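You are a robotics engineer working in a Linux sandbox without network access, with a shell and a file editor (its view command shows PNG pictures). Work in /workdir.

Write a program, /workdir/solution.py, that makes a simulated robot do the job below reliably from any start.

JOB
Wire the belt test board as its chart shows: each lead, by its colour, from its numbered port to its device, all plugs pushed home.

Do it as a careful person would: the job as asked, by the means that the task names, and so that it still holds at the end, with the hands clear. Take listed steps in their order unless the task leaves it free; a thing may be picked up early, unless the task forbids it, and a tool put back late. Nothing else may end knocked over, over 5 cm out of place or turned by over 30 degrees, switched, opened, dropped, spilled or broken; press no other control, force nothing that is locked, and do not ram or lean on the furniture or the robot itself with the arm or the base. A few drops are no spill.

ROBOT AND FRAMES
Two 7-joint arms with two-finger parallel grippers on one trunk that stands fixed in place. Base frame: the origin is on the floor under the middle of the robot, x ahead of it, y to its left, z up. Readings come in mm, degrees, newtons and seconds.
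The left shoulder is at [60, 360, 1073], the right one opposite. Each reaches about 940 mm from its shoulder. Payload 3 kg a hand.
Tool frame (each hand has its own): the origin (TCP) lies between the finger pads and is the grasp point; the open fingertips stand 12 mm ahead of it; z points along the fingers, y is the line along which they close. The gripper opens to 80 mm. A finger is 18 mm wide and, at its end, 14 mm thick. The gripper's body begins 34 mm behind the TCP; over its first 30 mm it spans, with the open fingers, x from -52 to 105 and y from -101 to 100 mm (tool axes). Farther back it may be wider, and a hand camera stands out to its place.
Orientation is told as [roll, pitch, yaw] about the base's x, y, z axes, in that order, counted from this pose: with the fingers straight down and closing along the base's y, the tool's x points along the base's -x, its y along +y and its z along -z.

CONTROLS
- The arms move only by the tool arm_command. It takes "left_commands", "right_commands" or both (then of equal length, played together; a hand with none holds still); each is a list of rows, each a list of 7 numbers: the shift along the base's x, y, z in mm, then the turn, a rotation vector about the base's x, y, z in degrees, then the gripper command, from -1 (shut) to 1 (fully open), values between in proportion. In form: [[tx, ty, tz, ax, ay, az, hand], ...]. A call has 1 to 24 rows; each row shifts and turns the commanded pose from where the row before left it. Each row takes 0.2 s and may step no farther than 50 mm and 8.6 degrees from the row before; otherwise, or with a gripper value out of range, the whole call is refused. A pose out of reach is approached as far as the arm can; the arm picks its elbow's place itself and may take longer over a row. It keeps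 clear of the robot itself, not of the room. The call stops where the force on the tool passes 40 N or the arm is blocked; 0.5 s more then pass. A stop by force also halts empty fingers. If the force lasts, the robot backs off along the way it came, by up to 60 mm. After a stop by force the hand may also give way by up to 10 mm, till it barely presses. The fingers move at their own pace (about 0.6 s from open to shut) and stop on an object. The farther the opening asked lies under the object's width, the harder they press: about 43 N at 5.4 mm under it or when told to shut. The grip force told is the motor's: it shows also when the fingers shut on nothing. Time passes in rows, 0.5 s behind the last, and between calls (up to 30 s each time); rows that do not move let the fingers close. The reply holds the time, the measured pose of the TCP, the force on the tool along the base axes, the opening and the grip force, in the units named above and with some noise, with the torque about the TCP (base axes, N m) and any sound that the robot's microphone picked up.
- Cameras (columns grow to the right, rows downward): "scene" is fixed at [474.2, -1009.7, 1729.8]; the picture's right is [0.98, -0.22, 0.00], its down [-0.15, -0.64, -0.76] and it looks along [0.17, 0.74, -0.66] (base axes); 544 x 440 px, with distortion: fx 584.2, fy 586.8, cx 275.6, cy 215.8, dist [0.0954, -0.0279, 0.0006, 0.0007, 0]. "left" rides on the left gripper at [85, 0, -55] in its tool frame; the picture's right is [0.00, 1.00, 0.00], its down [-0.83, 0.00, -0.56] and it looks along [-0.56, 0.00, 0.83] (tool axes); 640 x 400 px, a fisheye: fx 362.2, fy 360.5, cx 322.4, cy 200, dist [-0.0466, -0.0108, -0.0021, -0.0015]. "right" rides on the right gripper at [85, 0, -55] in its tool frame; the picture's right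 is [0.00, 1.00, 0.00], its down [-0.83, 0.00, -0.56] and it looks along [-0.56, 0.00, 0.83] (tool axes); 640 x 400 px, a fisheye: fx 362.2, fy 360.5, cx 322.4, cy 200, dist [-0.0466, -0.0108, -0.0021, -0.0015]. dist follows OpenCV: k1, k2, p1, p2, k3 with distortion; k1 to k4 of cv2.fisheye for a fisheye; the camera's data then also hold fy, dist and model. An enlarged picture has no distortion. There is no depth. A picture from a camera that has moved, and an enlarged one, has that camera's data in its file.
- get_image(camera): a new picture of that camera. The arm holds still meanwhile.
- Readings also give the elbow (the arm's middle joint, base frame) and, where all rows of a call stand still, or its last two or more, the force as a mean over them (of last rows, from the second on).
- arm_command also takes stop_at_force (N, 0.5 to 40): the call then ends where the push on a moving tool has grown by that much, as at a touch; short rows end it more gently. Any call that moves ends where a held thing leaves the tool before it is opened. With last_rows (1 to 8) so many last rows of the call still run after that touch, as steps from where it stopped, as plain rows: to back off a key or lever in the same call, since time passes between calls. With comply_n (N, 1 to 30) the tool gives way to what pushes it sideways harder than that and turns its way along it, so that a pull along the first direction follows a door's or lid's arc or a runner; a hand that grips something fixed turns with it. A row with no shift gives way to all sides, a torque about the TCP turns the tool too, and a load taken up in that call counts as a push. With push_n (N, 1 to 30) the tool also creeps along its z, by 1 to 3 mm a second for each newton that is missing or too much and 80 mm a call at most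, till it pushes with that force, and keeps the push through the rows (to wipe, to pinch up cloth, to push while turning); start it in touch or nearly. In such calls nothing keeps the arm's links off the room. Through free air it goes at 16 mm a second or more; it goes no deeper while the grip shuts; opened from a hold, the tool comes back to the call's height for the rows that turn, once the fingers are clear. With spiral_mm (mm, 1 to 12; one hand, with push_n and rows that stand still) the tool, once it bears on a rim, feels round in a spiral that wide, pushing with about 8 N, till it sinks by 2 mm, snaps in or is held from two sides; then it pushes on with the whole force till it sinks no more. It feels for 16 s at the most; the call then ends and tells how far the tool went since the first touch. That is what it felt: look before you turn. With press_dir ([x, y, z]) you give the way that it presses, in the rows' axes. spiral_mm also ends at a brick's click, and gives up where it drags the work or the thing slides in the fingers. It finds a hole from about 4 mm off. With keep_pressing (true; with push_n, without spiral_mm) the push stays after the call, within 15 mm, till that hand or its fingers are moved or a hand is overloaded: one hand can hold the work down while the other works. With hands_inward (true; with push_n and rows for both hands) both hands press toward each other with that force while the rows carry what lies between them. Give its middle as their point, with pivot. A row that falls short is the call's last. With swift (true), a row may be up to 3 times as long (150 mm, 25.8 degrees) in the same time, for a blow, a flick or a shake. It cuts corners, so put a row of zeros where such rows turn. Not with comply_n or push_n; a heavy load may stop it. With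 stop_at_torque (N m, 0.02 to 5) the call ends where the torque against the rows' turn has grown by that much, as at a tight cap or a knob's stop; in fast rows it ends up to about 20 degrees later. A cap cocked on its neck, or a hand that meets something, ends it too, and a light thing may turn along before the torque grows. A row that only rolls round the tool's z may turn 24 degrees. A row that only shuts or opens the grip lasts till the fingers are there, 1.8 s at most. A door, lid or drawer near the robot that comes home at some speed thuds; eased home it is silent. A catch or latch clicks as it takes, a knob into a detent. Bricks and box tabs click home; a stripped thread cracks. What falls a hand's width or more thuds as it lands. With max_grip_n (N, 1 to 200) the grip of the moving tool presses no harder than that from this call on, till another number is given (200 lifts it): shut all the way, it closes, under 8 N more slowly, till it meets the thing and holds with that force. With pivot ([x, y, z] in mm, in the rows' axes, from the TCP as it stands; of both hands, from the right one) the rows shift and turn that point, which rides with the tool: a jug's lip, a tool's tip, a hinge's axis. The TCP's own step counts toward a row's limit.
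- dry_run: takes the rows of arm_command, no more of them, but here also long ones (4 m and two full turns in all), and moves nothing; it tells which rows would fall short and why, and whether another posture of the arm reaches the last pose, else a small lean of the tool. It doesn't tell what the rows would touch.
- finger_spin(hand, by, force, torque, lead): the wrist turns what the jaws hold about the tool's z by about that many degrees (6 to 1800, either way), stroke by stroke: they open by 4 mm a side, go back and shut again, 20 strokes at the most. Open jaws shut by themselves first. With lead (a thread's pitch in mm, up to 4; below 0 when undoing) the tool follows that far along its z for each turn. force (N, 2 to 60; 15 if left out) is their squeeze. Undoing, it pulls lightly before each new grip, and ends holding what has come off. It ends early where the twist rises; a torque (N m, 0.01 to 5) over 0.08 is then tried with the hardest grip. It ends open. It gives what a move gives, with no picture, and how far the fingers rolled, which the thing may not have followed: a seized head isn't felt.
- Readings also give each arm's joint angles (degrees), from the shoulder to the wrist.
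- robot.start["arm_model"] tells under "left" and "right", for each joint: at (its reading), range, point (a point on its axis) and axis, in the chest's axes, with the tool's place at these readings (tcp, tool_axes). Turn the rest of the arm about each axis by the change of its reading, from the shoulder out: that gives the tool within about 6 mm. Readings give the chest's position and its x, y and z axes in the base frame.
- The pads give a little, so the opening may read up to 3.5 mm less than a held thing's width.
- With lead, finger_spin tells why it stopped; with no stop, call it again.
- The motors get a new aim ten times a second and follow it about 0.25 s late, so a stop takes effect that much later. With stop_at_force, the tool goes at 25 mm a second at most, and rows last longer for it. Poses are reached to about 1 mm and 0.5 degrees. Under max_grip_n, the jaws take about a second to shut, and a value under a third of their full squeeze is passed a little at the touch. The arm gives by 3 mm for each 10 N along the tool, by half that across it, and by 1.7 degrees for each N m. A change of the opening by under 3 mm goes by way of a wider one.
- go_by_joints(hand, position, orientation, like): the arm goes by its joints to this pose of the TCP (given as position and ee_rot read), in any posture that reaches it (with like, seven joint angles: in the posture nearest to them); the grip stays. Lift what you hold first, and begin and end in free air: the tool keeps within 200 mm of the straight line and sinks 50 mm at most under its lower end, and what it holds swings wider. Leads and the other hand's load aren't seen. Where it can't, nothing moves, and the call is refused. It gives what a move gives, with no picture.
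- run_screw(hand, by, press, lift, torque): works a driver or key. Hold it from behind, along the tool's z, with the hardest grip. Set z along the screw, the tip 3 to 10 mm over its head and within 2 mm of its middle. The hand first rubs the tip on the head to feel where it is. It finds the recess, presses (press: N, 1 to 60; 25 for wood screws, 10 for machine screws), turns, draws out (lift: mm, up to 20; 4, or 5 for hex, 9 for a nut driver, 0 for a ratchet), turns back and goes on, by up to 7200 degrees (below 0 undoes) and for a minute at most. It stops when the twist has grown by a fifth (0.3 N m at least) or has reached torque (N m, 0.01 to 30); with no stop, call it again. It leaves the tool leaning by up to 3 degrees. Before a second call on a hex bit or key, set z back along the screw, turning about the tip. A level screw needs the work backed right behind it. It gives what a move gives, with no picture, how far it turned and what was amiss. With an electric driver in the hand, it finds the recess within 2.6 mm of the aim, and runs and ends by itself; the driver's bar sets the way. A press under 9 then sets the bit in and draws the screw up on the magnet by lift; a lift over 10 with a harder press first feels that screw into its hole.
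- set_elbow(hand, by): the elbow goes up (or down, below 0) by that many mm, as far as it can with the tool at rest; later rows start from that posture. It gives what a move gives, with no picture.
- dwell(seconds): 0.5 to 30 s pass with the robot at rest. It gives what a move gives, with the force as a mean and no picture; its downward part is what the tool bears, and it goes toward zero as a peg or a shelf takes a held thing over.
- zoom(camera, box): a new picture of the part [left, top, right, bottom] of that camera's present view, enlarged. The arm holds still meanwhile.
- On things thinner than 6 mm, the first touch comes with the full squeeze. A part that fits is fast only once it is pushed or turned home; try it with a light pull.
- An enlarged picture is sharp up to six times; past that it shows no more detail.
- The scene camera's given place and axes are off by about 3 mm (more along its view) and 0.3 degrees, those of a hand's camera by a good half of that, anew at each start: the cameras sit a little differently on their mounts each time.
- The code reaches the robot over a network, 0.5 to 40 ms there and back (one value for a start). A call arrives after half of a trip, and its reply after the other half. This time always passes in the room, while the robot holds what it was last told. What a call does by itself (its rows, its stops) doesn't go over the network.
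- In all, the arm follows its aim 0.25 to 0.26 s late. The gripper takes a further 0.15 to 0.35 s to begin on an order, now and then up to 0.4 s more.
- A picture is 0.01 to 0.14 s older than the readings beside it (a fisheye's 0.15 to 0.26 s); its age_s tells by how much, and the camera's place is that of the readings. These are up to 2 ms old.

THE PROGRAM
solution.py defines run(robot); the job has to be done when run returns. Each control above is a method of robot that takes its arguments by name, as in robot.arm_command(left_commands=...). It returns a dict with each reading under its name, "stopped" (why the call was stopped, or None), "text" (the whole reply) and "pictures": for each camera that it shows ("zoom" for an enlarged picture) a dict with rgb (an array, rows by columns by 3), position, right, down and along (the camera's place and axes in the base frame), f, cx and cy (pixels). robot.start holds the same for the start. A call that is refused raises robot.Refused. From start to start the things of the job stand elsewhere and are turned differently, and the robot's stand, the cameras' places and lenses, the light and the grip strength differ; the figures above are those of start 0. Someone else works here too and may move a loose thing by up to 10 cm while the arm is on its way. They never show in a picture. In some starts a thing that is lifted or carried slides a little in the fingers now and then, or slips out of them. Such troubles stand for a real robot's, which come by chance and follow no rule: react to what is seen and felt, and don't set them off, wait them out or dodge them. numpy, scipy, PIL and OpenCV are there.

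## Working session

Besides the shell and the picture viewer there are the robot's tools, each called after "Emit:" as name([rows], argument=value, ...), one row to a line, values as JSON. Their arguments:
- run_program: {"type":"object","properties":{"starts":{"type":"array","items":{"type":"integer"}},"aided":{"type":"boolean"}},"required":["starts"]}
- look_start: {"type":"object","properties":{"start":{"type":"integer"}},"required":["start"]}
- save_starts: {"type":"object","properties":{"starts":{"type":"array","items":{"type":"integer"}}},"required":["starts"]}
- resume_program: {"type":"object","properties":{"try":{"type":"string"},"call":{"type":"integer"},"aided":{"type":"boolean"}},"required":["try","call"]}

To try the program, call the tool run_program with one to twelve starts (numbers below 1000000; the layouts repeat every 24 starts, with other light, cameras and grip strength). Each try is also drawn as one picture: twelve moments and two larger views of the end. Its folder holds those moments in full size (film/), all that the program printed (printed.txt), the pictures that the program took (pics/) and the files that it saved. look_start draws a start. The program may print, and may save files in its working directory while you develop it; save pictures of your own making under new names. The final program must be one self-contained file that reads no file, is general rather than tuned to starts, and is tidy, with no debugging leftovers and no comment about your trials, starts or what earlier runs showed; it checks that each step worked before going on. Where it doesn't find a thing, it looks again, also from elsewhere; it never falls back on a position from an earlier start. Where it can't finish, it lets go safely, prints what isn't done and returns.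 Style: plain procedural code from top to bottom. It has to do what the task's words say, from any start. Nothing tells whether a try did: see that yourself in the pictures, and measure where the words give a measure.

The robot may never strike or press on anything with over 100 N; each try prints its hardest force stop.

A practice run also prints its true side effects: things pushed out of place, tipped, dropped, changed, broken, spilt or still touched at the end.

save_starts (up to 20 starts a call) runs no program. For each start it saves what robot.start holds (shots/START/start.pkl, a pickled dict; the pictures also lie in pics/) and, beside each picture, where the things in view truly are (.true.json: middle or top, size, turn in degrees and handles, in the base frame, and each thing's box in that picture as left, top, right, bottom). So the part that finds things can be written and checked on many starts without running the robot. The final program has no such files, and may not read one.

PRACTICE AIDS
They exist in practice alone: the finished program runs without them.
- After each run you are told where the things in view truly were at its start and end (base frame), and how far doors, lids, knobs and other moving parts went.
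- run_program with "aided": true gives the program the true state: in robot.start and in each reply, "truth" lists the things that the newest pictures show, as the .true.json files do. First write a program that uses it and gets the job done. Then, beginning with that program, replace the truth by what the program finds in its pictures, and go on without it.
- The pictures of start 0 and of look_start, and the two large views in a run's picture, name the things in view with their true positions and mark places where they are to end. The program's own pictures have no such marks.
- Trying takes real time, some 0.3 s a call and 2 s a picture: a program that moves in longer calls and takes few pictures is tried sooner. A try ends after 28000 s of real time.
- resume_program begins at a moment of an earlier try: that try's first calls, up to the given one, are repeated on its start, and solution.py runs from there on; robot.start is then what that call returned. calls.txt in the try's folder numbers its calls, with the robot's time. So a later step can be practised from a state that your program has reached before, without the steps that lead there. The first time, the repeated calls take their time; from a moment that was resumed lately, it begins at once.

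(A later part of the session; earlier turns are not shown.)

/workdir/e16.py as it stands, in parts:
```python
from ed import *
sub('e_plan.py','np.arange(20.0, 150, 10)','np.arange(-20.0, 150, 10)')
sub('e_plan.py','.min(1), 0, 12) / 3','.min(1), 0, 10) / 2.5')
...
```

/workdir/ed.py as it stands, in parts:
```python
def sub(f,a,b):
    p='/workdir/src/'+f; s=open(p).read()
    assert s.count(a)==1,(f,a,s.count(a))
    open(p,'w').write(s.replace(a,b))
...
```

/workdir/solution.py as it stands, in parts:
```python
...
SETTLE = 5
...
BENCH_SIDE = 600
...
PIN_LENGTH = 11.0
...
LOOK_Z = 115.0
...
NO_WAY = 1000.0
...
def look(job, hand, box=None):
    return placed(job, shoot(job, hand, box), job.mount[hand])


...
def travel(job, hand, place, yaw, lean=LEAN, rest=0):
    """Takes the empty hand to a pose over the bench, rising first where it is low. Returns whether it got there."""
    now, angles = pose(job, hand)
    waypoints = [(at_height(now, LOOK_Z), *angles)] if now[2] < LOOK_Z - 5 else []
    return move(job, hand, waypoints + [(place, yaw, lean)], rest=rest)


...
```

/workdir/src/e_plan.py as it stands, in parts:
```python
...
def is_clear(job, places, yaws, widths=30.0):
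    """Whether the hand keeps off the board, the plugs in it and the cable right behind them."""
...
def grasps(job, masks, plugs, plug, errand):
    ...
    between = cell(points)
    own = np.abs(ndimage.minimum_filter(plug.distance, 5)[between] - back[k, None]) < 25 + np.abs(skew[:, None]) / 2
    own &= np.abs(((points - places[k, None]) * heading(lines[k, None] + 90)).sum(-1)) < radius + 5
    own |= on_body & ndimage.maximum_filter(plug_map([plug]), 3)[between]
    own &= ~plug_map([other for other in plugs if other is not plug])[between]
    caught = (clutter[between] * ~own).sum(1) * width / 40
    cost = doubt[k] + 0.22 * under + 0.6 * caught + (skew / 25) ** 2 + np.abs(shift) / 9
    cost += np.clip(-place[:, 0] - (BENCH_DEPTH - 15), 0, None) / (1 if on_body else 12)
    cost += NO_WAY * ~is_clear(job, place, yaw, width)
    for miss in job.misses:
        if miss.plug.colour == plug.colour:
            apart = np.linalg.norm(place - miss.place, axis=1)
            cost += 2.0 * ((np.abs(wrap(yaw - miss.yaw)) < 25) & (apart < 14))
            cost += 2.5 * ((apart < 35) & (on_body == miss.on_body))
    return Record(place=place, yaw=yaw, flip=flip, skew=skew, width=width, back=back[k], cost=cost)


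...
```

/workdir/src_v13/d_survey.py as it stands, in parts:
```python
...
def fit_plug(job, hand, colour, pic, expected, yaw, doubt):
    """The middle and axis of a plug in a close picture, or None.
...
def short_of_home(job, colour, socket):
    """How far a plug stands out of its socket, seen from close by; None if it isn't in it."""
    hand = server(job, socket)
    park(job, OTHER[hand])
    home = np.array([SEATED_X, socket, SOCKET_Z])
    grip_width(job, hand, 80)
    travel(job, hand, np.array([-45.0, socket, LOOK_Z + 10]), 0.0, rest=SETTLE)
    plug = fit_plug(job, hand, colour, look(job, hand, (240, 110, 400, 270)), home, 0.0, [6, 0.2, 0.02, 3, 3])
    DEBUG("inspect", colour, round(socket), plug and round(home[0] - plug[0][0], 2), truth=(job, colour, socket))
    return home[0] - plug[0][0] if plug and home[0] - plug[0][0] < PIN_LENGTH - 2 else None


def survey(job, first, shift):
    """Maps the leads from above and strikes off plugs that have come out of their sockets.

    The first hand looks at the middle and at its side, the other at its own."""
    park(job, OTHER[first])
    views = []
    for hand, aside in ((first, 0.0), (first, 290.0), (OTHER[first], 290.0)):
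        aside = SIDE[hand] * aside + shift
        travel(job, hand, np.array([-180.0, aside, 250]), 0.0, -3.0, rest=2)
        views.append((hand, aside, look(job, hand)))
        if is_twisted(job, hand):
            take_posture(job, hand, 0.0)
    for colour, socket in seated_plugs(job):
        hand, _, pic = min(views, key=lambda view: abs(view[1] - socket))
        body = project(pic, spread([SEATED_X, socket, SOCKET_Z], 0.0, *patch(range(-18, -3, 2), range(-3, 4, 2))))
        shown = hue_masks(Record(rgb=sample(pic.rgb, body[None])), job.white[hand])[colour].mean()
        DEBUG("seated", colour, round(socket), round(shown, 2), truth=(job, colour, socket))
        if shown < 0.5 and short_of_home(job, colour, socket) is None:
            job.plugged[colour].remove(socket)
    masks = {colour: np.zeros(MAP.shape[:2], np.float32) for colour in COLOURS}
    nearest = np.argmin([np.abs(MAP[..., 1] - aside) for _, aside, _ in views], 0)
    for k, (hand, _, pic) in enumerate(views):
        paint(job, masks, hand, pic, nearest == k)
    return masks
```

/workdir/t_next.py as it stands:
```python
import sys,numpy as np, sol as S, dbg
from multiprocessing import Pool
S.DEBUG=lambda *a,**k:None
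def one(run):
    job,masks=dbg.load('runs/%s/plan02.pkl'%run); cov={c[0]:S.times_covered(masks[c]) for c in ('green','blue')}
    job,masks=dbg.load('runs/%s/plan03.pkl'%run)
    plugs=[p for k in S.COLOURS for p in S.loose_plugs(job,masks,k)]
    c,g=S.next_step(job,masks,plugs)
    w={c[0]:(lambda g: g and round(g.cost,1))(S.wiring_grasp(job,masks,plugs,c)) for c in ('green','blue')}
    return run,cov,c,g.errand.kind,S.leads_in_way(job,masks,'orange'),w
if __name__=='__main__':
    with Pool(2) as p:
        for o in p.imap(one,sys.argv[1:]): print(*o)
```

View /workdir/va.png

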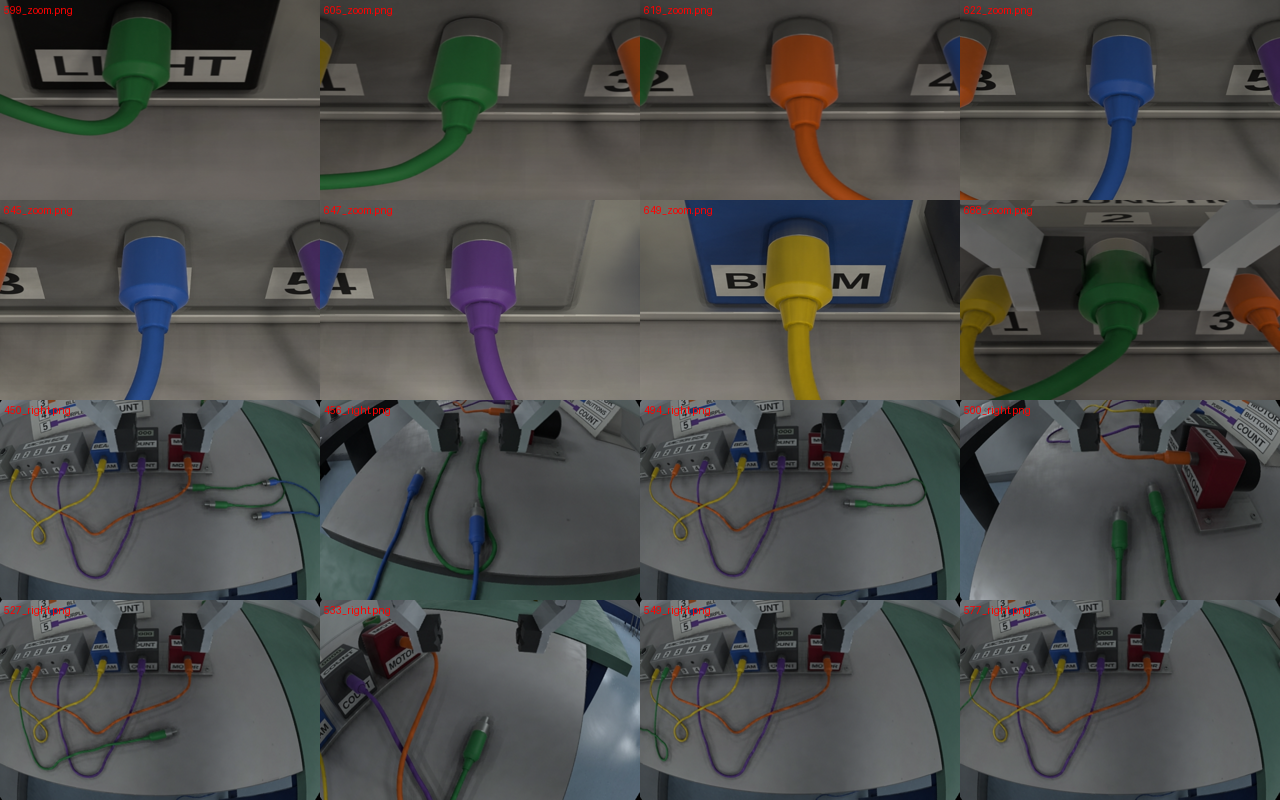

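```bash
cd /workdir; cat > e17.py <<'EOF'
from ed import *
s=open('src/d_survey.py').read()
a=s[s.index('    travel(job, hand, np.array([-45.0, socket, LOOK_Z + 10])'):s.index('def survey')]
sub('d_survey.py',a,'''    for x in (-45.0, -50.0, -42.0):
        travel(job, hand, np.array([x, socket, LOOK_Z + 10]), 0.0, rest=SETTLE)
        plug = fit_plug(job, hand, colour, look(job, hand, (240, 110, 400, 270)), home, 0.0, [6, 0.2, 0.02, 3, 3])
        if plug and home[0] - plug[0][0] < PIN_LENGTH - 2:
            return home[0] - plug[0][0]
    return None


''')
sub('d_survey.py',"None if it isn't in it.","None if several looks don't show it there.")
sub('e_plan.py','''    cost += NO_WAY * ~is_clear(job, place, yaw, width)
''','''    cost += on_body * np.clip(-place[:, 1] - (BENCH_SIDE - 55), 0, 25) / 5
    cost += NO_WAY * ~is_clear(job, place, yaw, width)
''')
EOF
PYTHONPATH=. python3 e17.py && ./build.sh && python3 t_next.py 055_start189 055_start186 && ./fin.sh && cp solution.py final_v14.py; diff final_v13.py solution.py; grep -c -i -e DEBUG -e dbg solution.py; awk 'length>120' solution.py; python3 -c "import solution"
```

```text
055_start189 {'g': 1, 'b': 0} purple wire {'green': namespace(kind='pull', side=-1, limit=np.float64(390.2451990584059), entangled=True), 'purple': None} {'g': np.float64(0.0), 'b': np.float64(3.0)}
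055_start186 {'g': 0, 'b': 1} purple wire {'purple': None} {'g': np.float64(0.0), 'b': np.float64(0.0)}
726c726
<     """How far a plug stands out of its socket, seen from close by; None if it isn't in it."""
---
>     """How far a plug stands out of its socket, seen from close by; None if several looks don't show it there."""
731,733c731,736
<     travel(job, hand, np.array([-45.0, socket, LOOK_Z + 10]), 0.0, rest=SETTLE)
<     plug = fit_plug(job, hand, colour, look(job, hand, (240, 110, 400, 270)), home, 0.0, [6, 0.2, 0.02, 3, 3])
<     return home[0] - plug[0][0] if plug and home[0] - plug[0][0] < PIN_LENGTH - 2 else None
---
>     for x in (-45.0, -50.0, -42.0):
>         travel(job, hand, np.array([x, socket, LOOK_Z + 10]), 0.0, rest=SETTLE)
>         plug = fit_plug(job, hand, colour, look(job, hand, (240, 110, 400, 270)), home, 0.0, [6, 0.2, 0.02, 3, 3])
>         if plug and home[0] - plug[0][0] < PIN_LENGTH - 2:
>             return home[0] - plug[0][0]
>     return None
897a901
>     cost += on_body * np.clip(-place[:, 1] - (BENCH_SIDE - 55), 0, 25) / 5
0
```

Emit:
run_program(starts=[216,217,218,219])

```text
start 216: the program ran to its end; ended at 820 s after 499 calls; force stops 0; side effects: none; picture: runs/057_start216/film.png
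truly, at the start (base frame, mm): yellow lead middle [710.0, 349.0, 743.0]; yellow plug middle [683.0, 208.0, 747.0], turned -1.0 degrees; yellow plug middle [731.0, 207.0, 747.0], turned 178.0 degrees; green lead middle [543.0, -318.0, 741.0]; green plug middle [573.0, -178.0, 747.0], turned -23.0 degrees; green plug middle [617.0, -196.0, 747.0], turned -23.0 degrees; orange lead middle [641.0, 374.0, 743.0]; orange plug middle [586.0, 242.0, 747.0], turned -12.0 degrees; orange plug middle [632.0, 231.0, 747.0], turned 167.0 degrees; blue lead middle [641.0, -333.0, 743.0]; blue plug middle [683.0, -196.0, 747.0], turned 153.0 degrees; blue plug middle [725.0, -217.0, 747.0], turned 152.0 degrees; purple lead middle [561.0, 84.0, 743.0]; purple plug middle [605.0, -53.0, 747.0], turned -152.0 degrees; purple plug middle [647.0, -30.0, 747.0], turned -152.0 degrees
truly, at the end (base frame, mm): yellow lead middle [667.0, -45.0, 773.0]; yellow plug middle [770.0, 84.0, 792.0], turned -126.0 degrees; yellow plug middle [770.0, -175.0, 792.0], turned 93.0 degrees; green lead middle [668.0, 188.0, 775.0]; green plug middle [770.0, 42.0, 792.0], turned -90.0 degrees; green plug middle [770.0, 335.0, 792.0], turned -91.0 degrees; orange lead middle [678.0, -172.0, 777.0]; orange plug middle [770.0, 0.0, 792.0], turned -93.0 degrees; orange plug middle [770.0, -345.0, 792.0], turned 91.0 degrees; blue lead middle [656.0, 83.0, 778.0]; blue plug middle [770.0, -42.0, 792.0], turned -92.0 degrees; blue plug middle [770.0, 210.0, 792.0], turned -89.0 degrees; purple lead middle [638.0, -167.0, 764.0]; purple plug middle [770.0, -255.0, 792.0], turned -92.0 degrees; purple plug middle [770.0, -84.0, 792.0], turned 91.0 degrees
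All leads are wired as the chart shows, and all plugs were seen to be home.

start 217: the program ran to its end; ended at 745 s after 458 calls; force stops 0; side effects: none; picture: runs/057_start217/film.png
truly, at the start (base frame, mm): yellow lead middle [626.0, 355.0, 743.0]; yellow plug middle [687.0, 225.0, 747.0], turned 35.0 degrees; yellow plug middle [726.0, 252.0, 747.0], turned -146.0 degrees; green lead middle [571.0, -326.0, 743.0]; green plug middle [559.0, -183.0, 747.0], turned 19.0 degrees; green plug middle [607.0, -187.0, 747.0], turned -4.0 degrees; orange lead middle [704.0, 236.0, 745.0]; orange plug middle [678.0, 97.0, 747.0], turned 0.0 degrees; orange plug middle [726.0, 96.0, 747.0], turned 180.0 degrees; blue lead middle [746.0, -360.0, 743.0]; blue plug middle [679.0, -243.0, 747.0], turned -146.0 degrees; blue plug middle [719.0, -217.0, 747.0], turned -149.0 degrees; purple lead middle [656.0, 87.0, 743.0]; purple plug middle [641.0, -44.0, 747.0], turned -14.0 degrees; purple plug middle [687.0, -56.0, 747.0], turned 165.0 degrees
truly, at the end (base frame, mm): yellow lead middle [668.0, -45.0, 772.0]; yellow plug middle [770.0, 84.0, 792.0], turned -91.0 degrees; yellow plug middle [770.0, -175.0, 792.0], turned 91.0 degrees; green lead middle [665.0, 189.0, 775.0]; green plug middle [770.0, 42.0, 792.0], turned -90.0 degrees; green plug middle [770.0, 335.0, 792.0], turned -91.0 degrees; orange lead middle [667.0, -173.0, 774.0]; orange plug middle [770.0, -345.0, 792.0], turned -90.0 degrees; orange plug middle [770.0, 0.0, 792.0], turned 90.0 degrees; blue lead middle [662.0, 81.0, 776.0]; blue plug middle [770.0, -42.0, 792.0], turned 90.0 degrees; blue plug middle [770.0, 210.0, 792.0], turned 89.0 degrees; purple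 lead middle [641.0, -186.0, 765.0]; purple plug middle [770.0, -254.0, 792.0], turned 85.0 degrees; purple plug middle [770.0, -84.0, 792.0], turned 83.0 degrees
All leads are wired as the chart shows, and all plugs were seen to be home.

start 218: the program ran to its end; ended at 1062 s after 609 calls; force stops 0; side effects: none; picture: runs/057_start218/film.png
truly, at the start (base frame, mm): yellow lead middle [749.0, 258.0, 743.0]; yellow plug middle [698.0, 130.0, 747.0], turned -22.0 degrees; yellow plug middle [742.0, 112.0, 747.0], turned 157.0 degrees; green lead middle [585.0, -398.0, 743.0]; green plug middle [583.0, -254.0, 747.0], turned 0.0 degrees; green plug middle [630.0, -261.0, 747.0], turned -8.0 degrees; orange lead middle [634.0, 294.0, 743.0]; orange plug middle [609.0, 153.0, 747.0], turned 1.0 degrees; orange plug middle [657.0, 153.0, 747.0], turned 0.0 degrees; blue lead middle [663.0, -391.0, 743.0]; blue plug middle [676.0, -249.0, 747.0], turned 165.0 degrees; blue plug middle [722.0, -261.0, 747.0], turned 164.0 degrees; purple lead middle [629.0, 48.0, 743.0]; purple plug middle [585.0, -83.0, 747.0], turned 0.0 degrees; purple plug middle [632.0, -83.0, 747.0], turned 179.0 degrees
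truly, at the end (base frame, mm): yellow lead middle [668.0, -94.0, 773.0]; yellow plug middle [770.0, 34.0, 791.0], turned 108.0 degrees; yellow plug middle [770.0, -225.0, 792.0], turned 88.0 degrees; green lead middle [670.0, 139.0, 775.0]; green plug middle [770.0, -8.0, 792.0], turned 88.0 degrees; green plug middle [770.0, 285.0, 792.0], turned -90.0 degrees; orange lead middle [678.0, -222.0, 776.0]; orange plug middle [770.0, -50.0, 792.0], turned 91.0 degrees; orange plug middle [770.0, -395.0, 792.0], turned 87.0 degrees; blue lead middle [650.0, 36.0, 778.0]; blue plug middle [770.0, -92.0, 792.0], turned -91.0 degrees; blue plug middle [770.0, 160.0, 792.0], turned -90.0 degrees; purple lead middle [644.0, -205.0, 762.0]; purple plug middle [770.0, -305.0, 792.0], turned -93.0 degrees; purple plug middle [770.0, -134.0, 792.0], turned 94.0 degrees
All leads are wired as the chart shows, and all plugs were seen to be home.

start 219: the program ran to its end; ended at 938 s after 555 calls; force stops 0; side effects: none; picture: runs/057_start219/film.png
truly, at the start (base frame, mm): yellow lead middle [693.0, 271.0, 743.0]; yellow plug middle [691.0, 128.0, 747.0], turned 9.0 degrees; yellow plug middle [738.0, 135.0, 747.0], turned -172.0 degrees; green lead middle [622.0, -397.0, 743.0]; green plug middle [570.0, -258.0, 747.0], turned -167.0 degrees; green plug middle [619.0, -257.0, 747.0], turned -170.0 degrees; orange lead middle [626.0, 358.0, 743.0]; orange plug middle [578.0, 223.0, 747.0], turned -9.0 degrees; orange plug middle [625.0, 215.0, 747.0], turned 170.0 degrees; blue lead middle [633.0, -317.0, 748.0]; blue plug middle [707.0, -183.0, 747.0], turned 146.0 degrees; blue plug middle [732.0, -232.0, 747.0], turned 154.0 degrees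; purple lead middle [517.0, 78.0, 725.0]; purple plug middle [572.0, -52.0, 747.0], turned -146.0 degrees; purple plug middle [611.0, -24.0, 747.0], turned -143.0 degrees
truly, at the end (base frame, mm): yellow lead middle [666.0, -45.0, 774.0]; yellow plug middle [770.0, 84.0, 792.0], turned -92.0 degrees; yellow plug middle [770.0, -175.0, 792.0], turned -124.0 degrees; green lead middle [666.0, 188.0, 775.0]; green plug middle [770.0, 42.0, 792.0], turned 94.0 degrees; green plug middle [770.0, 335.0, 792.0], turned -91.0 degrees; orange lead middle [676.0, -174.0, 776.0]; orange plug middle [770.0, 0.0, 792.0], turned 93.0 degrees; orange plug middle [770.0, -345.0, 792.0], turned 93.0 degrees; blue lead middle [662.0, 83.0, 776.0]; blue plug middle [770.0, -42.0, 792.0], turned 95.0 degrees; blue plug middle [770.0, 210.0, 792.0], turned -87.0 degrees; purple lead middle [647.0, -205.0, 771.0]; purple plug middle [770.0, -255.0, 792.0], turned -90.0 degrees; purple plug middle [770.0, -85.0, 792.0], turned 96.0 degrees
All leads are wired as the chart shows, and all plugs were seen to be home.
```

```bash
cd /workdir; cmp solution.py final_v14.py && echo same; python3 -m py_compile solution.py && echo ok; grep -nE "open\(|DEBUG|truth|imwrite|pickle" solution.py | head
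```

```text
same
ok
```

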